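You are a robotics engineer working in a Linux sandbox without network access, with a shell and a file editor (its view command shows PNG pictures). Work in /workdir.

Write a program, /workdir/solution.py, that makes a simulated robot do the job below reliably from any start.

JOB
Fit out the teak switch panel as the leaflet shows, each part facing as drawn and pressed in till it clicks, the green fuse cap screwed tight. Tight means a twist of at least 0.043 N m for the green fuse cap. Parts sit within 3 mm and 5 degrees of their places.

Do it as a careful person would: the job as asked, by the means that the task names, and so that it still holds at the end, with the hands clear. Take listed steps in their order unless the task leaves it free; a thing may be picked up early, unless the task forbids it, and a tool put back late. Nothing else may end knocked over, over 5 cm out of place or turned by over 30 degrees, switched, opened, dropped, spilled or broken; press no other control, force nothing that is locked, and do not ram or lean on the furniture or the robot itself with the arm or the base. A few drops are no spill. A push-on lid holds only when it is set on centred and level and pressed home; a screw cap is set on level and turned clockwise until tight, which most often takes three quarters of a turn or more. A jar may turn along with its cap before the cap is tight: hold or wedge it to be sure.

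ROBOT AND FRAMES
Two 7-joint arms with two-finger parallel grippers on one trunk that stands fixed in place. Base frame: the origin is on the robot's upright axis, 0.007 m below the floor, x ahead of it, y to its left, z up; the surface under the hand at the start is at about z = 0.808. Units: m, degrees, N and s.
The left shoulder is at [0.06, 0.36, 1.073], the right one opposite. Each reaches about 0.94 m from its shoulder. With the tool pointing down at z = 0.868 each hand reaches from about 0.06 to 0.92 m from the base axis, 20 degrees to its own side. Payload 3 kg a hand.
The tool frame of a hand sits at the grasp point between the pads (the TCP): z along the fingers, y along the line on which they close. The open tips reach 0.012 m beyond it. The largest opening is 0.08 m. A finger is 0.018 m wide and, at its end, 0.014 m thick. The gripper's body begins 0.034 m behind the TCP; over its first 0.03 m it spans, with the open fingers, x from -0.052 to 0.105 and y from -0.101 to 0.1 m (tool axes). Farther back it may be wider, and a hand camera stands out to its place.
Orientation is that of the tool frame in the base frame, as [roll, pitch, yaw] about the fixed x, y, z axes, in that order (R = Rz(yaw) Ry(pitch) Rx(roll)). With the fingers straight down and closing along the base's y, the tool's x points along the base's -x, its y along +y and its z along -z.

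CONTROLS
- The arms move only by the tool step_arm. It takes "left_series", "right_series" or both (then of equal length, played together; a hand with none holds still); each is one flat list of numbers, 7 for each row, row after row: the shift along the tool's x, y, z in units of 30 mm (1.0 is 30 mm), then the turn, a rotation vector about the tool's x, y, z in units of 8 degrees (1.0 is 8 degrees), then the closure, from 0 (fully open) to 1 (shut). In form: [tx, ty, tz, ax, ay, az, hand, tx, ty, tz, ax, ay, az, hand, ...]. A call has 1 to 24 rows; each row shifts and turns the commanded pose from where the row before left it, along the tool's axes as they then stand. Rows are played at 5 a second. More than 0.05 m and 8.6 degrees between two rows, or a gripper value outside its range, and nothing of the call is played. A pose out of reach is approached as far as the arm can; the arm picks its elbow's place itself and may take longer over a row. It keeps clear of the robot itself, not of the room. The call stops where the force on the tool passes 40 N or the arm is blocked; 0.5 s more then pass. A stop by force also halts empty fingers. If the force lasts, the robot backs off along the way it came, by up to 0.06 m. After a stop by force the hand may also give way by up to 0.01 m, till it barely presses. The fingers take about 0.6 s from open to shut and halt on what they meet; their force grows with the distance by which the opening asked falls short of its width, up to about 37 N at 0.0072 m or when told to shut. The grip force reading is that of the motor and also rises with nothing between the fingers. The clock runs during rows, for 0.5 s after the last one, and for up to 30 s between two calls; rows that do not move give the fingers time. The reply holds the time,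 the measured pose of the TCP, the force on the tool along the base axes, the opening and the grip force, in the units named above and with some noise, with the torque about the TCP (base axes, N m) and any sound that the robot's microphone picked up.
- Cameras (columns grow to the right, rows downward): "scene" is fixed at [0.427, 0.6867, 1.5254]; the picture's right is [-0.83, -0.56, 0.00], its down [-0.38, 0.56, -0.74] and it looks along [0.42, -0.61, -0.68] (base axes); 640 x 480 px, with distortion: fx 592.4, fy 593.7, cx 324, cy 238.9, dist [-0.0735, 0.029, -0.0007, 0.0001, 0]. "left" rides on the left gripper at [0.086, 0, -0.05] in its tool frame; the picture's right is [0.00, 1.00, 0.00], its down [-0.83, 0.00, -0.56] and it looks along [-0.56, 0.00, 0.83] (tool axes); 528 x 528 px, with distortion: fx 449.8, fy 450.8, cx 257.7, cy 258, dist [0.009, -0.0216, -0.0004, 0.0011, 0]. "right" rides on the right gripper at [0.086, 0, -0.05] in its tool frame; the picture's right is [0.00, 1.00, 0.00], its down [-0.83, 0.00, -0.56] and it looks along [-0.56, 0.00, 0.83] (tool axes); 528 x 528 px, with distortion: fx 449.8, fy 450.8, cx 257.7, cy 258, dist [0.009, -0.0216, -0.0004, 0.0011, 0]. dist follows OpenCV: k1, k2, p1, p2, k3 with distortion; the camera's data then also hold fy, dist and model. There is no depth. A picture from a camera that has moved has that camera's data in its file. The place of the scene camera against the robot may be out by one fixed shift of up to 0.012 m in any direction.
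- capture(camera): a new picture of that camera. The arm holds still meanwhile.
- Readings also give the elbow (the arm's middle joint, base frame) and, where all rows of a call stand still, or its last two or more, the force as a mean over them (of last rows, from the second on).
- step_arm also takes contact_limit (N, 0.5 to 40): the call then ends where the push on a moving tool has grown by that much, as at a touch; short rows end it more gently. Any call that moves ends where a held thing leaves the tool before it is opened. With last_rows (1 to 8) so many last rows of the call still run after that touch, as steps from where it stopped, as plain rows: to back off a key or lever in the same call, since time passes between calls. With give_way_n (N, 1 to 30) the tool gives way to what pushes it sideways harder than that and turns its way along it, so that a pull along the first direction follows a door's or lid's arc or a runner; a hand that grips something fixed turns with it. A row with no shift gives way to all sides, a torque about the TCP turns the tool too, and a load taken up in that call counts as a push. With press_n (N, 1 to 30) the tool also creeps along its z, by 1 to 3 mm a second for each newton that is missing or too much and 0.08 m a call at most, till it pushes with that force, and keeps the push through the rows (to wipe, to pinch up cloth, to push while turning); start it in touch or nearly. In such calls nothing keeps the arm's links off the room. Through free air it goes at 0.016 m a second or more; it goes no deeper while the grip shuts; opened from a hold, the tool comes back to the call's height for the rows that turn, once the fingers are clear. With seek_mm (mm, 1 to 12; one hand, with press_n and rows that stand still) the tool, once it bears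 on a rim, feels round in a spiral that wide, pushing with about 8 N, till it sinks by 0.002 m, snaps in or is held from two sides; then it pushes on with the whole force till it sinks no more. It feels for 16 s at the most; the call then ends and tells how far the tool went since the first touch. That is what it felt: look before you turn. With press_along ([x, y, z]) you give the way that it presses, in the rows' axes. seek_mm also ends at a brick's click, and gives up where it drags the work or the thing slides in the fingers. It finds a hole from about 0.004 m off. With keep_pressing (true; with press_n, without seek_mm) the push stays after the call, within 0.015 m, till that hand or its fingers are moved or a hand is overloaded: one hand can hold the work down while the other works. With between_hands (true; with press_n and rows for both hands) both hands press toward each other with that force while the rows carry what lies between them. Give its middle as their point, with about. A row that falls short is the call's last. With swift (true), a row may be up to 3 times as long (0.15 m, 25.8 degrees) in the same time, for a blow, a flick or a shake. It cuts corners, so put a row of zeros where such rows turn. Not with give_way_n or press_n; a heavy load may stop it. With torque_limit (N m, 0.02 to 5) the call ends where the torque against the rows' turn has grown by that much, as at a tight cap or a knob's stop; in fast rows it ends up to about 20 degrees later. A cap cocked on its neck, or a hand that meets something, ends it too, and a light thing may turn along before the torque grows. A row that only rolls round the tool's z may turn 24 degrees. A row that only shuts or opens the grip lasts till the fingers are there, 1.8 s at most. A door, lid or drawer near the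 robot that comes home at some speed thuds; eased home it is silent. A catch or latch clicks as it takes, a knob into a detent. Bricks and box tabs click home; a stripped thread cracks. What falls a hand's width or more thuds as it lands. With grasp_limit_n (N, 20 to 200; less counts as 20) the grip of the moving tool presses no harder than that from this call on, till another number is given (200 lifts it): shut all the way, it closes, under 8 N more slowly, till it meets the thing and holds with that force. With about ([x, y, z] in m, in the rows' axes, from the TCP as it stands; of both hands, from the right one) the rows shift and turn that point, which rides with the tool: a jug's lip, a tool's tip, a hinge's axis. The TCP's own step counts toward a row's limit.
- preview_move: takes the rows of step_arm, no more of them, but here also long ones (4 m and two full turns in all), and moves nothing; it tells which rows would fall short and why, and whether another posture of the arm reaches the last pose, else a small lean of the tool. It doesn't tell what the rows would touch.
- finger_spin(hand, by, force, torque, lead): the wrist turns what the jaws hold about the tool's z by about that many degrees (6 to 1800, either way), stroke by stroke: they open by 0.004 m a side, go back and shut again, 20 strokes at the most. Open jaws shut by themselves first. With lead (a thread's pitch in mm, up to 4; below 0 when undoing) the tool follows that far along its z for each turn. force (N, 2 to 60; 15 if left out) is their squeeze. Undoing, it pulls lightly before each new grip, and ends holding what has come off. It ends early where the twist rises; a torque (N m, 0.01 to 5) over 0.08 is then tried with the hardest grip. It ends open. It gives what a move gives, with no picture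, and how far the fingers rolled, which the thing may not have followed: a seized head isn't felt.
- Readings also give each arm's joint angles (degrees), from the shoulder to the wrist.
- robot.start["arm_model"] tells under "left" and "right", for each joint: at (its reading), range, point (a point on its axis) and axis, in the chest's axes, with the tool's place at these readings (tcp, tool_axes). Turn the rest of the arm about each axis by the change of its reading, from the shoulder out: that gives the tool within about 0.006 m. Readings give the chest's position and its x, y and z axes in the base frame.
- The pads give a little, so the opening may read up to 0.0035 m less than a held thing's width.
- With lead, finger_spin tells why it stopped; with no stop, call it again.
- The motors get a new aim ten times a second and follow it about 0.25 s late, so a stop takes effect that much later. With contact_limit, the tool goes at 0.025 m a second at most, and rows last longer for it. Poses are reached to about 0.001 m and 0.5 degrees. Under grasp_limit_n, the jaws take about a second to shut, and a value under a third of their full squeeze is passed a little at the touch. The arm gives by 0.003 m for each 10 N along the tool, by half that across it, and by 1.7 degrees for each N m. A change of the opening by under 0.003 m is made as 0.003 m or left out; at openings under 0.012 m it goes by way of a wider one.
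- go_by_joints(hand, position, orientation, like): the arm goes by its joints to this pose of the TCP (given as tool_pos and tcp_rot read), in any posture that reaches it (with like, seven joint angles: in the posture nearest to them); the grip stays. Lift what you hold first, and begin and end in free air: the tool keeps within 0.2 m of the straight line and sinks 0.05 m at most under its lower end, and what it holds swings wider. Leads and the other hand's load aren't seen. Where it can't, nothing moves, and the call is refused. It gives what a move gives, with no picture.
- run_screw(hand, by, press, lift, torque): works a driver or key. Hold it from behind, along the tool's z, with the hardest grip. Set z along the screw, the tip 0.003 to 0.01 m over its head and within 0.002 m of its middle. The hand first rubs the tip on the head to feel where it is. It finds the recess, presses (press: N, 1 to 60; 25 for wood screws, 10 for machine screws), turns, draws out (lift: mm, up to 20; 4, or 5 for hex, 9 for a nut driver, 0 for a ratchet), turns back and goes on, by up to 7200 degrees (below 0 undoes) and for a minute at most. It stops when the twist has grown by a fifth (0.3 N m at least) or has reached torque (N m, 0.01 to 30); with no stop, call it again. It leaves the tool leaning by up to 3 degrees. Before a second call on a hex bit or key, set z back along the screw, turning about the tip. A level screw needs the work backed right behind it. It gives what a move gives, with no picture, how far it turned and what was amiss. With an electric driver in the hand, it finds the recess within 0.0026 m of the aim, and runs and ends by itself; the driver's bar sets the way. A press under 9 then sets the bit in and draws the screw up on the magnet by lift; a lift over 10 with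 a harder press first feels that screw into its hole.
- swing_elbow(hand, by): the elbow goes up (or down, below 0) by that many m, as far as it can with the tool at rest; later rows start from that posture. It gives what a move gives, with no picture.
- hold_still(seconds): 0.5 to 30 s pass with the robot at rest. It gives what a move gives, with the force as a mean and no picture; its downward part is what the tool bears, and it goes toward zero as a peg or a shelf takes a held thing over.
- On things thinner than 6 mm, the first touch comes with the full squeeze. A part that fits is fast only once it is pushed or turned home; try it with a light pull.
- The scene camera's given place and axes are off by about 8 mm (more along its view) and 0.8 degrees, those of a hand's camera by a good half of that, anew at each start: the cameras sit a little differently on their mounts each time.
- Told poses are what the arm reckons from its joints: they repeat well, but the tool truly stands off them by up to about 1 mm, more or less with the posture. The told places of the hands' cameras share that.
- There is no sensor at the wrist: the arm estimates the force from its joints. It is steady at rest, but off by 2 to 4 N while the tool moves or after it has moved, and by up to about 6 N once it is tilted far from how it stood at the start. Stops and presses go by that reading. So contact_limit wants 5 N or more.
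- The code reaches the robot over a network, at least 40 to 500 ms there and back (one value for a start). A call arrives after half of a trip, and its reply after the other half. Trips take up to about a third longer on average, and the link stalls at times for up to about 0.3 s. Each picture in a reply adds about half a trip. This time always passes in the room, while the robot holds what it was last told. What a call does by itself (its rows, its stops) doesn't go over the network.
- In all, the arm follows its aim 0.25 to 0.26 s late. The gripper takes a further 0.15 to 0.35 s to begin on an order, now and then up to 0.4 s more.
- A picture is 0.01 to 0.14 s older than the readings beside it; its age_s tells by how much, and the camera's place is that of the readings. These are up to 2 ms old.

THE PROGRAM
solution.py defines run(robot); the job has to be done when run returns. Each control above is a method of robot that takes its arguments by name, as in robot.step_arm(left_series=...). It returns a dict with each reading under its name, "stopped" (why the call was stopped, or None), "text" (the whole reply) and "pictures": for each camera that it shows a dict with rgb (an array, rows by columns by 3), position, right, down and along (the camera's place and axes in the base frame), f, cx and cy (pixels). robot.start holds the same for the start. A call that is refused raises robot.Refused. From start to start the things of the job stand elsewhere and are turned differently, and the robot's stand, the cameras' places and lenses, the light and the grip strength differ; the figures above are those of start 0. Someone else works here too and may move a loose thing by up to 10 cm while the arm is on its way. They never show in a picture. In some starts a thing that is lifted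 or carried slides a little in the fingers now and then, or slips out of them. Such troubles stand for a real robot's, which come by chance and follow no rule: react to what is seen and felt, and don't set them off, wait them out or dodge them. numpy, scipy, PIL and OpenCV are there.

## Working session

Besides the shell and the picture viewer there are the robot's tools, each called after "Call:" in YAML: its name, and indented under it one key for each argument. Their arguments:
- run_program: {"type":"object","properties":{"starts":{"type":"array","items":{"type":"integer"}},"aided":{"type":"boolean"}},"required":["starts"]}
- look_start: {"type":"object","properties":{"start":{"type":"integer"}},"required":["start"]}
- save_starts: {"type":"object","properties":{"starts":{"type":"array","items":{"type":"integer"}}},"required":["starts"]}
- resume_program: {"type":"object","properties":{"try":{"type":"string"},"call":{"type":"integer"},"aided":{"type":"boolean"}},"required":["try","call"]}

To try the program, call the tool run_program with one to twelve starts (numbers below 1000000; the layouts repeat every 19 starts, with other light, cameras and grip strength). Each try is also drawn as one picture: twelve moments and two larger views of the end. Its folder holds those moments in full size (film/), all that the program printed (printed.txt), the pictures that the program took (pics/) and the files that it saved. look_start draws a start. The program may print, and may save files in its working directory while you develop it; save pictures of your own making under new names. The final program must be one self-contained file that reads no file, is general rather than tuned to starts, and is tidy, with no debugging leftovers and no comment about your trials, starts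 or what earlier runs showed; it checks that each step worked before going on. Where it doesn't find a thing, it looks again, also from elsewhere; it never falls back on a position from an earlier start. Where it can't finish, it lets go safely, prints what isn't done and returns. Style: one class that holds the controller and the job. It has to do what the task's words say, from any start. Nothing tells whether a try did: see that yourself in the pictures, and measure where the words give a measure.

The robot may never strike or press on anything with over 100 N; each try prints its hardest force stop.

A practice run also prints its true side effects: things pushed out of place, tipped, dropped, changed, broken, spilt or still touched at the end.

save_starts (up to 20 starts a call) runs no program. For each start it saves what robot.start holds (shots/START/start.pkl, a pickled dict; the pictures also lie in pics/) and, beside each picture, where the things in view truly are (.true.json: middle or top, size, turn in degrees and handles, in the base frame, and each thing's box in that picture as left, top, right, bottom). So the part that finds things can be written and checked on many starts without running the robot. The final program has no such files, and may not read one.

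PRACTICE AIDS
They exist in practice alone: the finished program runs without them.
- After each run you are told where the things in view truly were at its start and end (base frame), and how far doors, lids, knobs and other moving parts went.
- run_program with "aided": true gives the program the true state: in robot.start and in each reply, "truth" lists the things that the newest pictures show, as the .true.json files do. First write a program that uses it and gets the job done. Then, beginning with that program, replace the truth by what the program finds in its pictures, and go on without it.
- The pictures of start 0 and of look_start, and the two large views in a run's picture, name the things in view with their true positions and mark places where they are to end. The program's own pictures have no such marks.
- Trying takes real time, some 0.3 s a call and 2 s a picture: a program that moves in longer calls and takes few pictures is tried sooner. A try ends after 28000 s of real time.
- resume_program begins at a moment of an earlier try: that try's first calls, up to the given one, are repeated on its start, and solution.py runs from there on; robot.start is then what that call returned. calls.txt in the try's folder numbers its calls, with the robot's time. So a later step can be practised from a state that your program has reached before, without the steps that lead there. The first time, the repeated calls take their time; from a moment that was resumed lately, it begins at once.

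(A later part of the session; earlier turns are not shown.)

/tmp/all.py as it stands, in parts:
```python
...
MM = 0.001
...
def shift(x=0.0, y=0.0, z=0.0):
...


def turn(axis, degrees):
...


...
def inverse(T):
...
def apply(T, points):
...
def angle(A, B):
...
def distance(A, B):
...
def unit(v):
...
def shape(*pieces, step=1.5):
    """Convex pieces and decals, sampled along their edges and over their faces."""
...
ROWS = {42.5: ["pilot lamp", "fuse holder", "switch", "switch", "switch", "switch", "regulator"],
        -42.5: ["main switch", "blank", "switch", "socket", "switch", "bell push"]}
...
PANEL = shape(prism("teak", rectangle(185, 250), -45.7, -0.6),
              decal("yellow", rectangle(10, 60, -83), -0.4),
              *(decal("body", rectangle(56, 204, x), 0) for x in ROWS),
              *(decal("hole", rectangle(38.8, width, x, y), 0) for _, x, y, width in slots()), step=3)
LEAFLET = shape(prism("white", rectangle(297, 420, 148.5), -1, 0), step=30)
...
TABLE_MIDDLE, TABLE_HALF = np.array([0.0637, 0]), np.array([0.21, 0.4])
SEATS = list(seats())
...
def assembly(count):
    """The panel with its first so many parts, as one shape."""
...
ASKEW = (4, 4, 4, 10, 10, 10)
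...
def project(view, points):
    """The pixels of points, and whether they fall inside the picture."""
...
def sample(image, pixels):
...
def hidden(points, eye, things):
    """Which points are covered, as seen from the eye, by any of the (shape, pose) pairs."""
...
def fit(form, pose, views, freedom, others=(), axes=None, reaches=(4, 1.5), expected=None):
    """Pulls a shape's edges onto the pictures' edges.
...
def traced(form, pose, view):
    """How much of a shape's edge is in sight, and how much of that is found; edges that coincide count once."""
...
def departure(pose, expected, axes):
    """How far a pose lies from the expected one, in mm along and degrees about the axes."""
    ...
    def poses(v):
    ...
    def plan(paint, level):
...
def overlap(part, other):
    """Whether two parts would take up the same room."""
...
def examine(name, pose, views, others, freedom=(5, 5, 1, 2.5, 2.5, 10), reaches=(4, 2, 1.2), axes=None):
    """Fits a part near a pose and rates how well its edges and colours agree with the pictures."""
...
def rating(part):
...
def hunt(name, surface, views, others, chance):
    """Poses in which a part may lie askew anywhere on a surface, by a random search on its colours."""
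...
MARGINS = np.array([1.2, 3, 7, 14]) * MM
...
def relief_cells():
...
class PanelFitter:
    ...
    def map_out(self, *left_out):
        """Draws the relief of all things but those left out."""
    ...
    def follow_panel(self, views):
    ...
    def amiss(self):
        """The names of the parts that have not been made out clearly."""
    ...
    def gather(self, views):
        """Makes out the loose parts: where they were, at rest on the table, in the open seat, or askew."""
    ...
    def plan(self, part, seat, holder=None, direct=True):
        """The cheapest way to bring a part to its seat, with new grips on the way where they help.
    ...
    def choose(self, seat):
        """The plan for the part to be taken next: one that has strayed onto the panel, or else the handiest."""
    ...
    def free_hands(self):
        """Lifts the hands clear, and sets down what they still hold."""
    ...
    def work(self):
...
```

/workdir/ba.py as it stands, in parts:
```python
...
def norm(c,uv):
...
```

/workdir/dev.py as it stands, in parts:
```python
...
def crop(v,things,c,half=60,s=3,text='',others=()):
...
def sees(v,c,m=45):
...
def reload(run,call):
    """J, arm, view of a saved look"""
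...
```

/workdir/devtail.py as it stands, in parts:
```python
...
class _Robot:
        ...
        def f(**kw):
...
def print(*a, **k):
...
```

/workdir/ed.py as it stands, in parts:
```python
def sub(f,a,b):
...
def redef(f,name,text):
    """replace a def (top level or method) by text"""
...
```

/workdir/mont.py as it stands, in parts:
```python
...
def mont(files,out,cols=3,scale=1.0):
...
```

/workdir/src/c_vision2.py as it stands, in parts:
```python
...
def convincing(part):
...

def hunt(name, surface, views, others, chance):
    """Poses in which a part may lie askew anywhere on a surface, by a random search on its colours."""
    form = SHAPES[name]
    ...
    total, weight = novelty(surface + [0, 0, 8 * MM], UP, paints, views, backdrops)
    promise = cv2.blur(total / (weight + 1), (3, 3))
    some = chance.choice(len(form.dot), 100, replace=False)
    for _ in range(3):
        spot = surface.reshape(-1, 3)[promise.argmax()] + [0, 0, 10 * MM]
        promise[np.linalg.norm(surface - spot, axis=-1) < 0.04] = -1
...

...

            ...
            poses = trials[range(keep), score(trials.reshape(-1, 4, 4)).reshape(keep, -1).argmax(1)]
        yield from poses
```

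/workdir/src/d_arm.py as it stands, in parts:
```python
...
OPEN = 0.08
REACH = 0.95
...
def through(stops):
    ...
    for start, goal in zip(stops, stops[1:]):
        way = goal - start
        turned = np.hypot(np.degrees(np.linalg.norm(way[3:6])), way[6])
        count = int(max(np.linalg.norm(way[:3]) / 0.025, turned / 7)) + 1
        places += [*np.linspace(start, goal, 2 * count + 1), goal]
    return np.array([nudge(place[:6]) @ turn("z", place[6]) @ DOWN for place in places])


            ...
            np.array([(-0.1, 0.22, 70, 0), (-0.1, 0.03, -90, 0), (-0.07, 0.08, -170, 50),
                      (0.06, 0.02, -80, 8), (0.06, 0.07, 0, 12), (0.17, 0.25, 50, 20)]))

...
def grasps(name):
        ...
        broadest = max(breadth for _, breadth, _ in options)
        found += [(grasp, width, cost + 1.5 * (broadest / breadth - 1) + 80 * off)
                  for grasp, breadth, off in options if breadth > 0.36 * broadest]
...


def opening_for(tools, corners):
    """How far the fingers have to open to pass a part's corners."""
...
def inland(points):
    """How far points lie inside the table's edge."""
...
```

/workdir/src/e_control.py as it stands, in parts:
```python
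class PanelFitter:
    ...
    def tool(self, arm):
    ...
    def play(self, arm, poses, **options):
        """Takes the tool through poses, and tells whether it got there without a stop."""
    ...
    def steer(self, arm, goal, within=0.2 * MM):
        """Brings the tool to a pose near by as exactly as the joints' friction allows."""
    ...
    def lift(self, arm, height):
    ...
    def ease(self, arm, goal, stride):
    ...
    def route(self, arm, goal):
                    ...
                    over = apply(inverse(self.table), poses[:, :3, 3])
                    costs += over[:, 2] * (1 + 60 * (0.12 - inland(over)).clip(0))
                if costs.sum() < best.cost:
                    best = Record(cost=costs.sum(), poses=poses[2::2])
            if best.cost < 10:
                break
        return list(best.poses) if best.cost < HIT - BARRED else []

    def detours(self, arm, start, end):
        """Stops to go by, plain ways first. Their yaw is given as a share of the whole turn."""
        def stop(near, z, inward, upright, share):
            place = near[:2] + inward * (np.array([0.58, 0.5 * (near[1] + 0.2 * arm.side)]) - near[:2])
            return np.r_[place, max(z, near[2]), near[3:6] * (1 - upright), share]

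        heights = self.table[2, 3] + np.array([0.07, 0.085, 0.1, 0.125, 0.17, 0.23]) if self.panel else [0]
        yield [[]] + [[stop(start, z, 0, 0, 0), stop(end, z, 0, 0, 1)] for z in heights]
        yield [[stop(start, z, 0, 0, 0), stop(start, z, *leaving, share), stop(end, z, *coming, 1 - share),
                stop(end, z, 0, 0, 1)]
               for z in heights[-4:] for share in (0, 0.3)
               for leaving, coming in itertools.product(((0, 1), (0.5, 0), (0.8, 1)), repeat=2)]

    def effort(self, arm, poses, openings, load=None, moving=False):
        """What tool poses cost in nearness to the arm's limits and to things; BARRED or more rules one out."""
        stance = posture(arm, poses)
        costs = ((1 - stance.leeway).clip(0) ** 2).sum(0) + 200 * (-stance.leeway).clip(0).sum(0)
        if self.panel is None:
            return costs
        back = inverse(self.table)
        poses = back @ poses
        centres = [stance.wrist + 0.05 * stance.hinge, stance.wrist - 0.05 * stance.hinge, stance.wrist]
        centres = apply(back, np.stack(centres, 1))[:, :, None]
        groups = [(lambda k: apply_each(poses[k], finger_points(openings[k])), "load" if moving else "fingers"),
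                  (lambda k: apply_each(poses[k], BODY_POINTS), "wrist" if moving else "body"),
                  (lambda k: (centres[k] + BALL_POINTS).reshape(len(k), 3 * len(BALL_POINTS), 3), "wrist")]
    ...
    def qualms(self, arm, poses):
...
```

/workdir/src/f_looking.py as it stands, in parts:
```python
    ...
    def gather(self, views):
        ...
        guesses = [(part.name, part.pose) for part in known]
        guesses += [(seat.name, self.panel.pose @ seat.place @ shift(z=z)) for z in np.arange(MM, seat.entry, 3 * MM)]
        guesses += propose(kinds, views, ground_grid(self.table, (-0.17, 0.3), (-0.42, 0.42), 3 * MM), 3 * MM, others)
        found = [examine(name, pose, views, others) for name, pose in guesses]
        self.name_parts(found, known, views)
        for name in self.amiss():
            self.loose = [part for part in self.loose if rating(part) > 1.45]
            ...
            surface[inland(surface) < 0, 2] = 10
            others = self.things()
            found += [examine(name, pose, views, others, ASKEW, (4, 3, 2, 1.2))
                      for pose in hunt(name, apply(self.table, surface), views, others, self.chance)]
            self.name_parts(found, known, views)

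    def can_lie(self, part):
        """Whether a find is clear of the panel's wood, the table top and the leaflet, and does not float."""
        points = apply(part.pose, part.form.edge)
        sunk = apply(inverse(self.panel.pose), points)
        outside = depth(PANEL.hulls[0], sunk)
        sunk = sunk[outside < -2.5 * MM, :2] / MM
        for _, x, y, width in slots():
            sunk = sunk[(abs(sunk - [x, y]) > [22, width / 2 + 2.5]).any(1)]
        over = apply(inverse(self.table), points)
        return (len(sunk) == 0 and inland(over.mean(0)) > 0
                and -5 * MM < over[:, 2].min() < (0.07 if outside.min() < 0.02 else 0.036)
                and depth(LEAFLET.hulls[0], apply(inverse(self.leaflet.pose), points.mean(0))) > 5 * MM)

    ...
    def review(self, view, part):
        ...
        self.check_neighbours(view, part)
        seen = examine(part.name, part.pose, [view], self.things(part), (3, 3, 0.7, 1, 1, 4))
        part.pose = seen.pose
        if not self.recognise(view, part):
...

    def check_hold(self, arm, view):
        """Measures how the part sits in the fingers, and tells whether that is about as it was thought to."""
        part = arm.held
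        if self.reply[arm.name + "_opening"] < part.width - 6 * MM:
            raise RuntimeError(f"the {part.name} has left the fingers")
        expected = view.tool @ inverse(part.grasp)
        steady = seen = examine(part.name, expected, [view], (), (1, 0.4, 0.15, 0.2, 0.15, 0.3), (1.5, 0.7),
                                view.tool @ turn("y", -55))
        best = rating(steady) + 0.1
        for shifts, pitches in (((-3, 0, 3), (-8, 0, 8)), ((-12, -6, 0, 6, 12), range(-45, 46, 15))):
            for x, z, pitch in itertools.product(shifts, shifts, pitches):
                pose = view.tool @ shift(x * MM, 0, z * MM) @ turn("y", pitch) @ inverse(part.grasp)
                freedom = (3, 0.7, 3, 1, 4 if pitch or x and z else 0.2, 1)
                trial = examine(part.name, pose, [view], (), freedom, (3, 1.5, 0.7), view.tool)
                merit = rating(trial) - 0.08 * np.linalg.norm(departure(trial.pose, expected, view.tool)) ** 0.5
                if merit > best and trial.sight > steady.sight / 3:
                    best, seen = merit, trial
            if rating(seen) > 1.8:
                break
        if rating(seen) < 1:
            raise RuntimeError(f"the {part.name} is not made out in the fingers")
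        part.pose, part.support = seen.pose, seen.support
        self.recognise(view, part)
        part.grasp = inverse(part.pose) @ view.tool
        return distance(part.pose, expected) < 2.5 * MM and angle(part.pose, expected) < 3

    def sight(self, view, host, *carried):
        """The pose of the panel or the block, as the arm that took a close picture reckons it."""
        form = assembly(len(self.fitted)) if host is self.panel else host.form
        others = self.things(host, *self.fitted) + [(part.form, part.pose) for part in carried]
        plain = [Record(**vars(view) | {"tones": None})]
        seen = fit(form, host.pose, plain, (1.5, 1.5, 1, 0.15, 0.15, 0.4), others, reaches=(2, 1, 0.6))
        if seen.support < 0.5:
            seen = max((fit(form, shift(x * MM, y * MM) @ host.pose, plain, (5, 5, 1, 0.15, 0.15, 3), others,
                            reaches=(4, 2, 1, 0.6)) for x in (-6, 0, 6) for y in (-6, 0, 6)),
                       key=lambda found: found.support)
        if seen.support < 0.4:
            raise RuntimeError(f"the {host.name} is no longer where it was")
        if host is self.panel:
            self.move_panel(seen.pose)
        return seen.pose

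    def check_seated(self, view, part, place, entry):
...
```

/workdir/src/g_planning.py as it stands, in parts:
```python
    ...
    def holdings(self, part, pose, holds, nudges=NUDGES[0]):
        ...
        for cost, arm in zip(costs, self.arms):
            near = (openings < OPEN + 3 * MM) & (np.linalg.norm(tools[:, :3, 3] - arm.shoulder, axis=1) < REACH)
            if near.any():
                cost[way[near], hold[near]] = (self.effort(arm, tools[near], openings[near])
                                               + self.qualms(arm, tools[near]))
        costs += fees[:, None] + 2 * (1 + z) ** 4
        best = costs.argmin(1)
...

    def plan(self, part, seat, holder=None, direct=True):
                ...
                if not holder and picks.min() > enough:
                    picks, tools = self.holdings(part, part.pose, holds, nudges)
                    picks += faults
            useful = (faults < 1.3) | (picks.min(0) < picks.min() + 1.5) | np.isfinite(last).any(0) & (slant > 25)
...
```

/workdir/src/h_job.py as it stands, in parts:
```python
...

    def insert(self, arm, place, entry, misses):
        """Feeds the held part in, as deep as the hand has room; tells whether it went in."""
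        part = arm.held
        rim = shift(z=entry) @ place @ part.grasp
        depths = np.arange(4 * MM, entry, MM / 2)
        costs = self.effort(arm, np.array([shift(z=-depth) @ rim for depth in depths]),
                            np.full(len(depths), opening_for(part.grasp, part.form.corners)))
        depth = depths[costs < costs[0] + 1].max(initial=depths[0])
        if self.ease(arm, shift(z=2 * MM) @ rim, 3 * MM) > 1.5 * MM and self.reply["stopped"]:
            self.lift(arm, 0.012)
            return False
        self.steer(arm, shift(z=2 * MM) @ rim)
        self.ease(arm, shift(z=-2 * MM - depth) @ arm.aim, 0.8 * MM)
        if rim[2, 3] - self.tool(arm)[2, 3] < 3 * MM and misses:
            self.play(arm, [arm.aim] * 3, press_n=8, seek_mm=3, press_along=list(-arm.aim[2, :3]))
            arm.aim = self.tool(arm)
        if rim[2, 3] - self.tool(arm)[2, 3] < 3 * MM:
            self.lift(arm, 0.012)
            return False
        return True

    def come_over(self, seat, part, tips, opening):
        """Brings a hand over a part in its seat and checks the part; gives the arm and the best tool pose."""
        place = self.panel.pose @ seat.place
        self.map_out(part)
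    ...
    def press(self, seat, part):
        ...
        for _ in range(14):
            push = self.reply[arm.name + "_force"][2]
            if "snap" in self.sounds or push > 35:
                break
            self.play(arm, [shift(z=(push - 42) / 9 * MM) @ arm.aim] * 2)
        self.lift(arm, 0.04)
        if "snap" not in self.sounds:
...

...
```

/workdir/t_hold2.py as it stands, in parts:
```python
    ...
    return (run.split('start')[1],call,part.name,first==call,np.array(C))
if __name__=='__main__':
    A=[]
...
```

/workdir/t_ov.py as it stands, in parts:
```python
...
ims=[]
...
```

```bash
cd /workdir && python - <<'E'
from ed import *
redef('src/f_looking.py','check_hold','''
    def check_hold(self, arm, view):
        """Measures how the part sits in the fingers, and tells whether that is about as it was thought to."""
        def trial(x, z, pitch, twist, freedom):
            pose = view.tool @ shift(x * MM, 0, z * MM) @ turn("y", pitch) @ turn("z", twist) @ inverse(part.grasp)
            return examine(part.name, pose, [view], (), (3, 0.7, 3, *freedom), (3, 1.5, 0.7), view.tool)

        def merit(seen):
            length, found = traced(part.form, seen.pose, view)
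            slid, turned = np.linalg.norm(departure(seen.pose, expected, view.tool).reshape(2, 3), axis=1)
            doubt = (seen is not steady) + slid ** 0.5 + (turned > 2) * (1 + turned ** 0.5)
            return 2 * (found - 0.3 * length) / max(usual, length / 1.3) + 0.3 * seen.colour - 0.1 * doubt

        part = arm.held
        if self.reply[arm.name + "_opening"] < part.width - 6 * MM:
            raise RuntimeError(f"the {part.name} has left the fingers")
        expected = view.tool @ inverse(part.grasp)
        usual = traced(part.form, expected, view)[0] + 1
        steady = examine(part.name, expected, [view], (), (1, 0.4, 0.15, 0.2, 0.15, 0.3), (1.5, 0.7),
                         view.tool @ turn("y", -55))
        trials = [steady]
        for x, z in itertools.product((-3, 0, 3), (-3, 0, 3, 6)):
            trials += [trial(x, z, 0, 0, (1, 0.3, 1)), *(trial(x, z, a, 0, (1, 4, 1)) for a in (-8, 0, 8))]
        if max(trials, key=merit).support < 0.5:
            shifts = (-12, -6, 0, 6, 12)
            wide = [*itertools.product(shifts, shifts, range(-45, 46, 15), [0]),
                    *itertools.product(shifts[1:4], shifts[1:4], (-15, 0, 15), (-20, -10, 10, 20))]
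            trials += [trial(*start, (3, 5, 3)) for start in wide]
        seen = max(trials, key=merit)
        if rating(seen) < 1 or seen.support < 0.25:
            raise RuntimeError(f"the {part.name} is not made out in the fingers")
        part.pose, part.support = seen.pose, seen.support
        self.recognise(view, part)
        part.grasp = inverse(part.pose) @ view.tool
        return distance(part.pose, expected) < 2.5 * MM and angle(part.pose, expected) < 3
''')
sub('src/f_looking.py','''        seen = examine(part.name, part.pose, [view], self.things(part), (3, 3, 0.7, 1, 1, 4))
''','''        seen = max((examine(part.name, shift(x * MM, y * MM) @ part.pose, [view], self.things(part),
                            (3, 3, 0.7, 1, 1, 4), (3, 2, 1.2)) for x in (-3, 0, 3) for y in (-3, 0, 3)),
                   key=lambda found: rating(found) - 30 * distance(found.pose, part.pose))
''')
redef('src/f_looking.py','sight','''
    def sight(self, view, host, *carried):
        """The pose of the panel or the block, as the arm that took a close picture reckons it."""
        form = assembly(len(self.fitted)) if host is self.panel else host.form
        others = self.things(host, *self.fitted) + [(part.form, part.pose) for part in carried]
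        plain = [Record(**vars(view) | {"tones": None})]
        fits = [fit(form, host.pose, plain, (1.5, 1.5, 1, 0.1, 0.1, 0.4), others, reaches=(2, 1, 0.6))]
        fits += [fit(form, host.pose @ shift(x * MM, y * MM), plain, (4, 4, 0.7, 0.1, 0.1, 3), others,
                     reaches=(3, 2, 1, 0.6)) for x in (-5, 0, 5) for y in (-5, 0, 5)]
        seen = max(fits, key=lambda found: found.support - 10 * distance(found.pose, host.pose))
        if seen.support < 0.42:
            raise RuntimeError(f"the {host.name} is no longer where it was")
        if host is self.panel:
            self.move_panel(seen.pose)
        return seen.pose
''')
redef('src/f_looking.py','can_lie','''
    def can_lie(self, part):
        """Whether a find is clear of the panel's wood, the table top and the leaflet, and does not float."""
        points = apply(part.pose, part.form.edge)
        by_panel, over = apply(inverse(self.panel.pose), points), apply(inverse(self.table), points)
        outside = depth(PANEL.hulls[0], by_panel)
        in_row = (abs(abs(by_panel[:, 0]) - max(ROWS) * MM) < 0.024) & (by_panel[:, 2] > -0.026)
        return (in_row[outside < -2.5 * MM].all() and outside.max() > 7 * MM and inland(over.mean(0)) > 0
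                and -5 * MM < over[:, 2].min() < (0.07 if outside.min() < 0.02 else 0.036)
                and depth(LEAFLET.hulls[0], apply(inverse(self.leaflet.pose), points.mean(0))) > 5 * MM)
''')
sub('src/f_looking.py','''        guesses += [(seat.name, self.panel.pose @ seat.place @ shift(z=z)) for z in np.arange(MM, seat.entry, 3 * MM)]
''','')
sub('src/f_looking.py','''        self.name_parts(found, known, views)
        for name''','''        found += [examine(seat.name, self.panel.pose @ seat.place @ turn("x", tilt) @ shift(z=z), views, others, ASKEW)
                  for z in np.arange(MM, seat.entry, 3 * MM) for tilt in range(-30, 31, 15)]
        self.name_parts(found, known, views)
        for name''')
sub('src/h_job.py','''            push = self.reply[arm.name + "_force"][2]
            if "snap" in self.sounds or push > 35:
                break
            self.play(arm, [shift(z=(push - 42) / 9 * MM) @ arm.aim] * 2)
''','''            force = np.array(self.reply[arm.name + "_force"])
            if "snap" in self.sounds or force[2] > 35:
                break
            self.play(arm, [shift(*(force - [0, 0, 42]) / [6, 6, 9] * MM) @ arm.aim] * 2)
''')
sub('src/d_arm.py','1.5 * (broadest / breadth - 1)','(broadest / breadth) ** 2 - 1')
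sub('src/g_planning.py','''holds, nudges)
                    picks += faults''','''holds, nudges)
                    picks += 1.5 * faults''')
sub('src/g_planning.py','''            near = (openings < OPEN + 3 * MM) & (np.linalg.norm(tools[:, :3, 3] - arm.shoulder, axis=1) < REACH)
            if near.any():
                cost[way[near], hold[near]] = (self.effort(arm, tools[near], openings[near])
                                               + self.qualms(arm, tools[near]))
''','''            near = np.flatnonzero((openings < OPEN + 3 * MM)
                                  & (np.linalg.norm(tools[:, :3, 3] - arm.shoulder, axis=1) < REACH))
            for first in range(0, len(near), 2000):
                k = near[first:first + 2000]
                cost[way[k], hold[k]] = self.effort(arm, tools[k], openings[k]) + self.qualms(arm, tools[k])
''')
redef('src/h_job.py','insert','''
    def insert(self, arm, place, entry, misses):
        """Feeds the held part in, as deep as the hand has room; tells whether it went in."""
        def entered():
            return rim[2, 3] - self.tool(arm)[2, 3] > min(depth - 1.5 * MM, 0.3 * entry + 1.5 * MM)

        part = arm.held
        rim = shift(z=entry) @ place @ part.grasp
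        depths = np.arange(4 * MM, entry, MM / 2)
        costs = self.effort(arm, np.array([shift(z=-depth) @ rim for depth in depths]),
                            np.full(len(depths), opening_for(part.grasp, part.form.corners)))
        depth = depths[costs < costs[0] + 3].max(initial=depths[0])
        self.ease(arm, shift(z=4 * MM) @ rim, 3 * MM)
        if self.tool(arm)[2, 3] - rim[2, 3] < 6 * MM:
            self.steer(arm, shift(z=4 * MM) @ rim)
            self.ease(arm, shift(z=-4 * MM - depth) @ arm.aim, MM)
            if misses and not entered():
                self.play(arm, [arm.aim] * 3, press_n=8, seek_mm=3, press_along=list(-arm.aim[2, :3]))
                arm.aim = self.tool(arm)
        if entered():
            return True
        self.lift(arm, 0.012)
        return False
''')
# routes
sub('src/e_control.py','''                    costs += over[:, 2] * (1 + 60 * (0.12 - inland(over)).clip(0))
                if costs.sum() < best.cost:
                    best = Record(cost=costs.sum(), poses=poses[2::2])
            if best.cost < 10:
''','''                    costs += over[:, 2] + 12 * np.exp(-inland(over).clip(-0.02) / (0.6 * over[:, 2]))
                if costs.sum() < best.cost:
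                    best = Record(cost=costs.sum(), poses=poses[2::2])
            if best.cost < 10:
''')
redef('src/e_control.py','detours','''
    def detours(self, arm, start, end):
        """Stops to go by, plain ways first. Their yaw is given as a share of the whole turn."""
        def stop(near, z, inward, upright, share):
            place = near[:2] + inward * (np.array([0.58, 0.5 * (near[1] + 0.2 * arm.side)]) - near[:2])
            return np.r_[place, max(z, near[2]), near[3:6] * (1 - upright), share]

        def off_the_edge(near, low, high, margin, share):
            half = TABLE_HALF - margin
            place = apply(inverse(self.table), near[:3])[:2].clip(TABLE_MIDDLE - half, TABLE_MIDDLE + half)
            inner = np.r_[apply(self.table, [*place, 0])[:2], near[2:]]
            return [stop(near, low, 0, 0, share), stop(inner, low, 0, 0, share), stop(inner, high, 0, 0, share)]

        heights = self.table[2, 3] + np.array([0.055, 0.07, 0.085, 0.1, 0.125, 0.17, 0.23]) if self.panel else [0]
        plain = [[]] + [[stop(start, z, 0, 0, 0), stop(end, z, 0, 0, 1)] for z in heights]
        if arm.held:
            plain += [off_the_edge(start, low, z, margin, 0) + off_the_edge(end, low, z, margin * both, 1)[::-1]
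                      for z in heights[:-1] for low in heights[:4] if low <= z
                      for margin in (0.13, 0.18) for both in (0, 1)]
        yield plain
        yield [[stop(start, z, 0, 0, 0), stop(start, z, *leaving, share), stop(end, z, *coming, 1 - share),
                stop(end, z, 0, 0, 1)]
               for z in heights[-4:] for share in (0, 0.3)
               for leaving, coming in itertools.product(((0, 1), (0.5, 0), (0.8, 1)), repeat=2)]
''')
sub('src/d_arm.py','''        way = goal - start
        turned = np.hypot(np.degrees(np.linalg.norm(way[3:6])), way[6])
        count = int(max(np.linalg.norm(way[:3]) / 0.025, turned / 7)) + 1
        places += [*np.linspace(start, goal, 2 * count + 1), goal]
''','''        way = goal - start
        turned = np.hypot(np.degrees(np.linalg.norm(way[3:6])), way[6])
        count = int(max(np.linalg.norm(way[:3]) / 0.025, turned / 7)) + 1
        if abs(way).max() > 1e-6 or goal is stops[-1]:
            places += [*np.linspace(start, goal, 2 * count + 1), goal]
''')
E
grep -n "def route" -A28 src/e_control.py | tail -14
```

```text
148-                    granted[abs(poses - poses[k])[:, :2].max((1, 2)) < 1e-4] = max(costs[k], granted.min())
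149-                costs = 0.05 + (costs - granted).clip(0)
150-                if arm.held:
151-                    over = apply(inverse(self.table), poses[:, :3, 3])
152-                    costs += over[:, 2] + 12 * np.exp(-inland(over).clip(-0.02) / (0.6 * over[:, 2]))
153-                if costs.sum() < best.cost:
154-                    best = Record(cost=costs.sum(), poses=poses[2::2])
155-            if best.cost < 10:
156-                break
157-        return list(best.poses) if best.cost < HIT - BARRED else []
158-
159-    def detours(self, arm, start, end):
160-        """Stops to go by, plain ways first. Their yaw is given as a share of the whole turn."""
161-        def stop(near, z, inward, upright, share):
```

```bash
cd /workdir && sed -i 's/over\[:, 2\] + 12 \* np.exp/over[:, 2] + 7 * np.exp/' src/e_control.py
cat > t_x.py <<'E'
from dev import *
import resource
J,arm,v=reload('022_start5',89); t=time.time(); J.check_hold(arm,v); print('hold',time.time()-t)
p=J.plan(arm.held,SEATS[0],arm); t=time.time(); R=np.array(J.route(arm,shift(z=.038)@p.place@arm.held.grasp)); print(time.time()-t,(apply(inverse(J.table),R[::2,:3,3])/MM).round().astype(int).tolist())
J,arm,v=reload('022_start9',705); t=time.time(); P=J.panel.pose; print(departure(J.sight(v,J.panel),P,P),time.time()-t)
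V=[reload('022_start9',int(f[-8:-4]))[2] for f in sorted(glob.glob('runs/022_start9/v07*.pkl')) if 706<int(f[-8:-4])<750][:12]
t=time.time(); J.follow_panel(V); J.gather(V); print(J.amiss(),time.time()-t,[(p.name,round(rating(p),2),(inverse(J.panel.pose)@p.pose)[2].round(3)) for p in J.loose if p.name=='switch'])
J,arm,v=reload('022_start10',888); J.fitted.append(arm.held); arm.held.pose=J.panel.pose@SEATS[16].place; arm.held=None; t=time.time(); print(J.choose(SEATS[17]).cost,time.time()-t,resource.getrusage(0).ru_maxrss/1e3)
E
python t_x.py; python build.py
```

```text
hold 0.5840368270874023
0.8159685134887695 [[-101, -196, 63], [-101, -196, 85], [-67, -196, 85], [-22, -196, 85], [22, -196, 85], [34, -196, 95], [34, -196, 125], [34, -182, 125], [35, -163, 125], [35, -144, 125], [36, -126, 125], [37, -107, 125], [37, -88, 125], [38, -70, 125], [39, -51, 125], [39, -32, 125], [40, -13, 125], [41, 5, 125], [41, 24, 125], [42, 43, 125], [42, 62, 125], [43, 66, 117], [43, 66, 94], [43, 66, 94], [43, 66, 94]]
[ 0.504  7.07   0.474  0.145 -0.037 -0.477] 0.6197154521942139
Counter({'switch': 1}) 23.474400520324707 []
17.190324058881174 6.687577486038208 557.872
```

```bash
cd /workdir && cat > t_x.py <<'E'
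from dev import *
J,arm,v=reload('022_start9',705); J.sight(v,J.panel)
V=[reload('022_start9',int(f[-8:-4]))[2] for f in sorted(glob.glob('runs/022_start9/v07*.pkl')) if 706<int(f[-8:-4])<788]
J.follow_panel(V); J.loose=[]; seat=SEATS[11]; others=J.things(); P=J.panel.pose@seat.place
for W in (V[:12],V):
  F=[examine(seat.name, P @ turn("x", tilt) @ shift(z=z), W, others, ASKEW) for z in np.arange(MM, seat.entry, 3 * MM) for tilt in range(-30, 31, 15)]
  F.sort(key=lambda p:-p.merit)
  for p in F[:3]: print(departure(p.pose,P,P).round(1),round(p.support,2),round(p.colour,2),round(p.sight),J.can_lie(p),[o.name for o in J.fitted if overlap(p,o)])
p=F[0]; mont([crop(w,[(p.form,p.pose)],p.pose[:3,3],50,3,others=others) for w in [v]+V if sees(w,p.pose[:3,3])][:6],'/tmp/a.png',6)
E
python t_x.py
```

```text
[-0.3 -9.8 17.8 45.4  0.4  8.4] 0.21 0.22 4008 True []
[-0.9 -8.  15.4 17.1  2.  -3.9] 0.2 -0.03 3693 True []
[-1.3 -5.2 18.1 18.4  0.6 -1.9] 0.21 -0.07 3796 True []
[-1.  -7.9 18.  39.9 -0.4  1.1] 0.2 0.21 13421 True []
[-0.7 -8.4 14.7 17.   1.3 -1.9] 0.18 -0.07 13161 True []
[-1.  -4.8 18.1 19.6  1.2 -1.4] 0.18 -0.11 13223 True []
```

View /tmp/a.png

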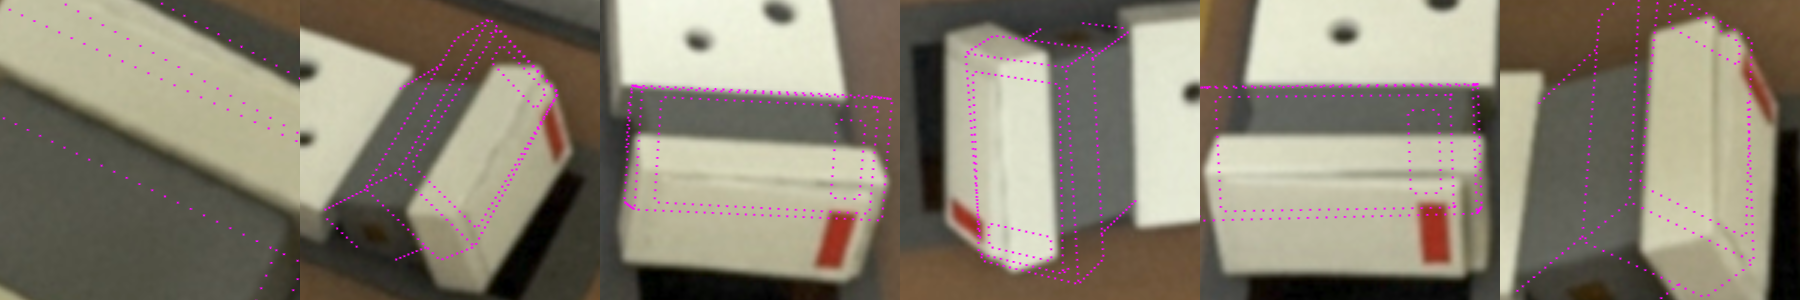

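```bash
cd /workdir && cat > t_x.py <<'E'
from dev import *
J,arm,v=reload('022_start9',705); J.sight(v,J.panel)
V=[reload('022_start9',int(f[-8:-4]))[2] for f in sorted(glob.glob('runs/022_start9/v07*.pkl')) if 706<int(f[-8:-4])<788][:12]
J.follow_panel(V); J.loose=[p for p in J.loose if p.name!='switch']; seat=SEATS[11]; others=J.things(); P=J.panel.pose@seat.place
F=[examine(seat.name, P @ shift(z=u*MM)@turn("x", tilt) @ shift(z=z), V, others, ASKEW) for z in (.014,.018,.022) for tilt in (45,60,75) for u in (0,4,8)]
F.sort(key=lambda p:-p.merit)
for p in F[:2]: print(departure(p.pose,P,P).round(1),round(p.support,2),round(p.colour,2),round(p.sight),J.can_lie(p))
J.map_out(); surface = np.dstack([relief_cells(), J.relief[0] - MARGINS[0]])[::2, ::2]; surface[inland(surface) < 0, 2] = 10
H=list(hunt('switch',apply(J.table,surface),V,others,J.chance))
for h in H[::4]:
    p=examine('switch',h,V,others,ASKEW,(4,3,2,1.2)); print(departure(h,P,P).round(0),round(p.support,2),round(p.colour,2))
E
python t_x.py
```

```text
[ -0.3 -11.7  10.9  68.4  -0.2  -0.4] 0.52 0.7 3845 True
[ -0.3 -11.7  10.9  68.5  -0.2  -0.3] 0.52 0.7 3845 True
[ 182. -136.  -42.   52.   51. -110.] 0.12 0.14
[ 181. -134.  -42.   46.   53. -111.] 0.14 0.15
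[ 187. -143.  -41.   77.   -5. -115.] 0.12 -0.05
[ 87. 215. -50. -48.  50. 137.] 0.11 0.1
[ 93. 215. -49. -46.  52. 136.] 0.11 0.09
[118. 262. -54.  47.   5. -41.] 0.15 0.06
[120. 261. -56.  43.  -6. -36.] 0.15 0.12
[117. 262. -53.  50.   3. -44.] 0.15 0.09
```

```bash
cd /workdir && cat > t_x.py <<'E'
from dev import *
def unrest(surface, views, others):
    points=surface.reshape(-1,3); T=[];W=[]
    for view in views:
        pixels, inside = project(view, points)
        inside &= unit(view.pose[:3,3]-points)[:,2]>.4
        inside[inside] = ~hidden(points[inside]+[0,0,MM], view.pose[:3, 3], others + view.fingers)
        inside=cv2.erode(inside.reshape(surface.shape[:2]).astype(np.uint8),np.ones((3,3)))
        T.append(sample(cv2.GaussianBlur(view.tones,(0,0),2),pixels.reshape(*surface.shape[:2],2))/[.3,.1,.15]); W.append(inside[...,None])
    T=np.array(T);W=np.array(W); n=W.sum(0); m=(T*W).sum(0)/(n+1e-6)
    return (np.linalg.norm((T-m)*W,axis=-1).sum(0)/(n[...,0]+.5))
ims=[]
for run,c,lo,hi,name in (('022_start9',705,706,788,'switch'),('022_start2',1140,1141,1226,'fuse cap'),('022_start2',160,163,205,'fuse holder')):
    J,arm,v=reload(run,c)
    V=[reload(run,int(f[-8:-4]))[2] for f in sorted(glob.glob(f'runs/{run}/v*.pkl')) if lo<int(f[-8:-4])<hi]
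    J.follow_panel(V); J.loose=[p for p in J.loose if p.name!=name]; others=J.things()
    J.map_out(); surface = np.dstack([relief_cells(), J.relief[0] - MARGINS[0]])[::2, ::2]; surface[inland(surface) < 0, 2] = 10
    u=cv2.blur(unrest(apply(J.table,surface),V,others),(5,5)); print(len(V),u.max())
    ims.append(cv2.applyColorMap((u*150).clip(0,255).astype(np.uint8),cv2.COLORMAP_JET)[195:45:-1,320:40:-1])
mont(ims,'/tmp/a.png',3,2)
E
time python t_x.py
```

```text
24 2.7131905346701086
24 1.8534016927126744
12 2.1433398781591215
real	0m12.223s
user	0m13.742s
sys	0m0.412s
```

View /tmp/a.png

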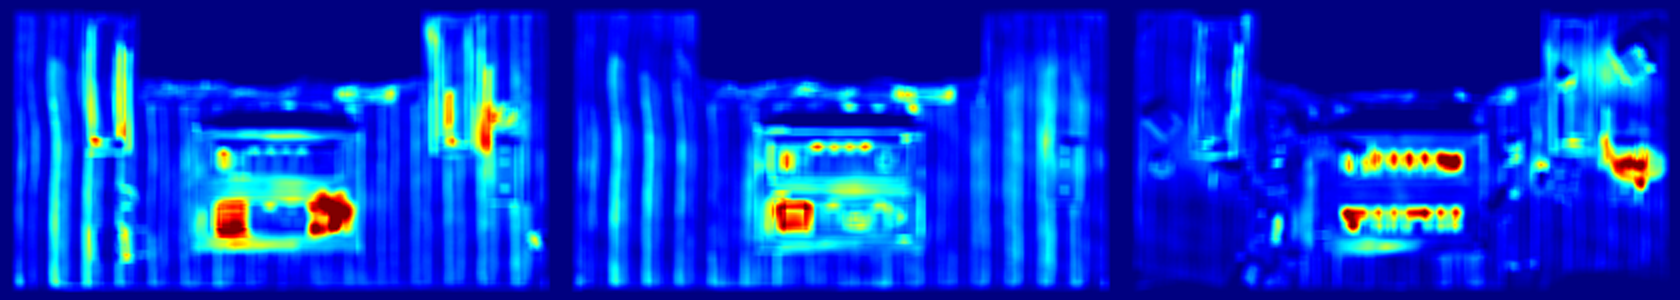

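```bash
cd /workdir && python - <<'E'
from ed import *
sub('src/c_vision2.py','def hunt(','''def unrest(surface, views, others):
    """How much the pictures disagree on the colours of a surface, as they do where something unknown stands."""
    colours, seen = [], []
    for view in views:
        pixels, inside = project(view, surface)
        inside[inside] = ~hidden(surface[inside] + [0, 0, MM], view.pose[:3, 3], others + view.fingers)
        tones = sample(cv2.GaussianBlur(view.tones, (0, 0), 2), pixels)
        colours.append(np.dstack([np.exp(tones[..., 0]), 0.25 * np.tanh(3 * tones[..., 1:])]))
        seen.append(cv2.erode(inside.astype(np.float32), np.ones((3, 3)))[..., None])
    colours, seen = np.array(colours), np.array(seen)
    share = seen / (seen.sum(0) + 1e-6)
    return cv2.blur(np.linalg.norm((colours - (colours * share).sum(0)) * share, axis=-1).sum(0), (7, 7))


def hunt(''')
sub('src/c_vision2.py','''    promise = cv2.blur(total / (weight + 1), (3, 3))
''','''    promise = (1 + cv2.blur(total / (weight + 1), (3, 3))) ** 2 * unrest(surface, views, others)
''')
sub('src/c_vision2.py','''    for _ in range(3):
        spot''','''    for _ in range(5):
        spot''')
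sub('src/c_vision2.py','''        yield from poses
''','''        yield [examine(name, pose, views, others, ASKEW, (4, 3, 2, 1.2)) for pose in poses]
''')
sub('src/c_vision2.py','"""Poses in which a part may lie askew anywhere on a surface, by a random search on its colours."""','"""Finds of a part that lies askew on a surface, spot after spot, by a random search on its colours."""')
sub('src/f_looking.py','''            others = self.things()
            found += [examine(name, pose, views, others, ASKEW, (4, 3, 2, 1.2))
                      for pose in hunt(name, apply(self.table, surface), views, others, self.chance)]
''','''            for finds in hunt(name, apply(self.table, surface), views, self.things(), self.chance):
                found += finds
                if any(rating(part) > 1.5 and convincing(part) and self.can_lie(part) for part in finds):
                    break
''')
sub('src/d_arm.py','(0.06, 0.02, -80, 8)','(0.11, 0.03, -100, 5)')
sub('src/f_looking.py','for tilt in range(-30, 31, 15)]','for tilt in (-15, 0, 15)]')
E
cat > t_hunt.py <<'E'
"""t_hunt.py run:call_of_survey_end[:nviews] ... redo a survey's gather offline"""
from dev import *
def go(a):
    run,c,*n=a.split(':'); run=run.replace('_','_start'); C=[k for k in (int(f[-8:-4]) for f in sorted(glob.glob(f'runs/{run}/v*.pkl'))) if k<=int(c)]
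    n=int(n[0]) if n else 12; C=C[-n:] if n>0 else C[-24:-12]
    J=reload(run,C[0])[0]; V=[reload(run,k)[2] for k in C]; old=list(J.loose); t=time.time()
    J.follow_panel(V); J.gather(V)
    new=[p for p in J.loose if rating(p)<1.5 or not any(q.name==p.name and distance(q.pose,p.pose)<.004 for q in old)]
    return '%s %s %.0fs '%(a,dict(J.amiss()),time.time()-t)+'; '.join('%s %s up%.1f r%.2f'%(p.name,(apply(inverse(J.table),p.pose[:3,3])/MM).round(),p.pose[2,2],rating(p)) for p in new)
if __name__=='__main__':
    from multiprocessing import Pool
    cv2.setNumThreads(1); print('\n'.join(Pool(2).map(go,sys.argv[1:],1)))
E
python t_hunt.py 022_9:787:-1 022_9:787:24 022_9:871:-1 022_9:959:-1 021_3:262 021_1:1186:24; cat > x_again.py <<'E'
def experiment(J):
    for a in J.arms: a.held=None; a.opening=OPEN
    J.free_hands(); J.survey(); J.work()
E
python build.py 022_start2 17 x_again.py
```

```text
022_9:787:-1 {'switch': 1} 31s 
022_9:787:24 {} 34s switch [-41. -63.  57.] up0.4 r1.76
022_9:871:-1 {'switch': 1} 30s 
022_9:959:-1 {'switch': 1} 32s block [   5. -335.   13.] up1.0 r1.47
021_3:262 {'fuse holder': 1} 54s 
021_1:1186:24 {} 27s fuse cap [45. 65. 66.] up0.1 r1.45
resume at call 1107
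```

Call:
resume_program:
  try: "022_start2"
  call: 1139

```text
start 2: the program ran to its end; ended at 3420 s after 713 calls; force stops 0; side effects: none; picture: runs/023_start2/film.png
truly, at the start (base frame, m): pilot lamp module middle [0.803, -0.385, 0.815], turned -47.0 degrees; fuse holder module middle [0.609, -0.35, 0.815], turned 18.0 degrees; white switch module middle [0.598, 0.146, 0.815], turned 64.0 degrees; white switch module middle [0.8, 0.139, 0.815], turned 20.0 degrees; white switch module middle [0.595, 0.206, 0.815], turned -109.0 degrees; white switch module middle [0.735, 0.16, 0.815], turned -176.0 degrees; fan regulator module middle [0.729, 0.227, 0.826], turned -9.0 degrees; red main switch module middle [0.876, -0.389, 0.823], turned -153.0 degrees; grey blank module middle [0.83, 0.32, 0.815], turned -52.0 degrees; white switch module middle [0.677, -0.191, 0.823], turned -121.0 degrees; socket module middle [0.704, -0.266, 0.821], turned -110.0 degrees; white switch module middle [0.564, -0.205, 0.815], turned -178.0 degrees; blue bell push module middle [0.661, 0.165, 0.815], turned 80.0 degrees; blue cover frame middle [0.877, 0.238, 0.809], turned -6.0 degrees; blue cover frame middle [0.85, -0.298, 0.809], turned -3.0 degrees; green fuse cap middle [0.857, -0.286, 0.813], turned -172.0 degrees
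truly, at the end (base frame, m): pilot lamp module middle [0.754, 0.048, 0.846], turned -94.0 degrees; fuse holder module middle [0.753, 0.025, 0.845], turned -94.0 degrees; white switch module middle [0.747, -0.067, 0.847], turned -94.0 degrees; white switch module middle [0.661, -0.084, 0.848], turned -94.0 degrees; white switch module middle [0.749, -0.044, 0.847], turned -94.0 degrees; white switch module middle [0.665, -0.015, 0.847], turned -94.0 degrees; fan regulator module middle [0.745, -0.101, 0.85], turned -94.0 degrees; red main switch module middle [0.669, 0.042, 0.847], turned -94.0 degrees; grey blank module middle [0.667, 0.008, 0.845], turned -94.0 degrees; white switch module middle [0.751, 0.002, 0.848], turned -94.0 degrees; socket module middle [0.663, -0.05, 0.845], turned -94.0 degrees; white switch module middle [0.75, -0.021, 0.847], turned -94.0 degrees; blue bell push module middle [0.659, -0.107, 0.847], turned -94.0 degrees; blue cover frame middle [0.664, -0.027, 0.856], turned -94.0 degrees; blue cover frame middle [0.749, -0.032, 0.856], turned 86.0 degrees; green fuse cap middle [0.806, -0.078, 0.813], turned -32.0 degrees
!! bring #1189 no fuse cap is in sight
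!! bring #1281 no fuse cap is in sight
!! bring #1371 no fuse cap is in sight
!! bring #1462 no fuse cap is in sight
!! bring #1549 no fuse cap is in sight
!! bring #1634 no fuse cap is in sight
!! bring #1725 no fuse cap is in sight
!! bring #1814 no fuse cap is in sight
!! fill #1814 the fuse cap could not be fitted
Stopping: the fuse cap could not be fitted.
Not fitted: fuse cap.
fitted 17 calls 1820 cpu 388
```

```bash
cd /workdir && cat > t_x.py <<'E'
from dev import *
run='023_start2'; C=[k for k in (int(f[-8:-4]) for f in sorted(glob.glob(f'runs/{run}/v*.pkl'))) if k<=1189]
J=reload(run,C[0])[0]; V=[reload(run,k)[2] for k in C]; c=np.array([.806,-.078,.813]); print(apply(inverse(J.table),c), [int(apply(inverse(J.table),v.pose[:3,3])[0]*1000) for v in V])
W=[v for v in V if project(v,c[None])[1][0] and not hidden(c[None]+[0,0,.005],v.pose[:3,3],J.things()+v.fingers)[0]]
mont([crop(w,[],c,40,3) for w in W],'/tmp/a.png',7)
E
python t_x.py
```

```text
[ 0.105 -0.041  0.008] [80, -68, -205, -41, -68, -151, 91, -35, -208, -43, -60, -156, -199, -104, -160, 114, -182, -32, -165, -111, -154, 74, -170, -40]
```

View /tmp/a.png

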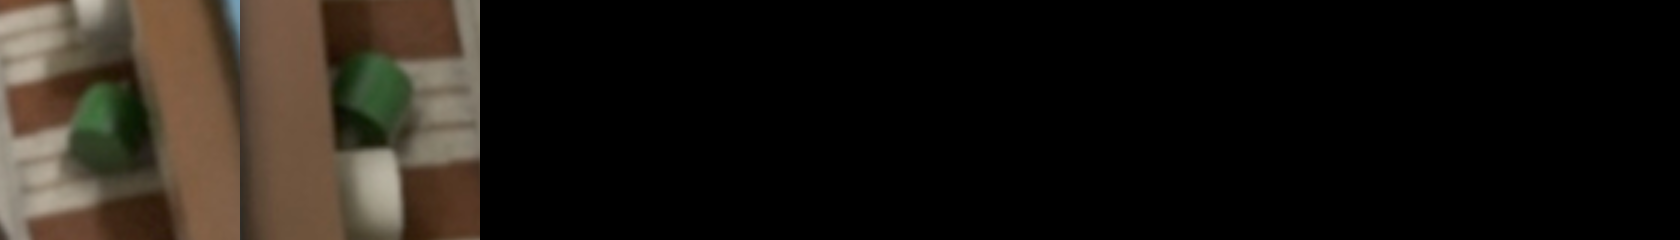

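```bash
cd /workdir && python build.py
```

```text
(no output)
```

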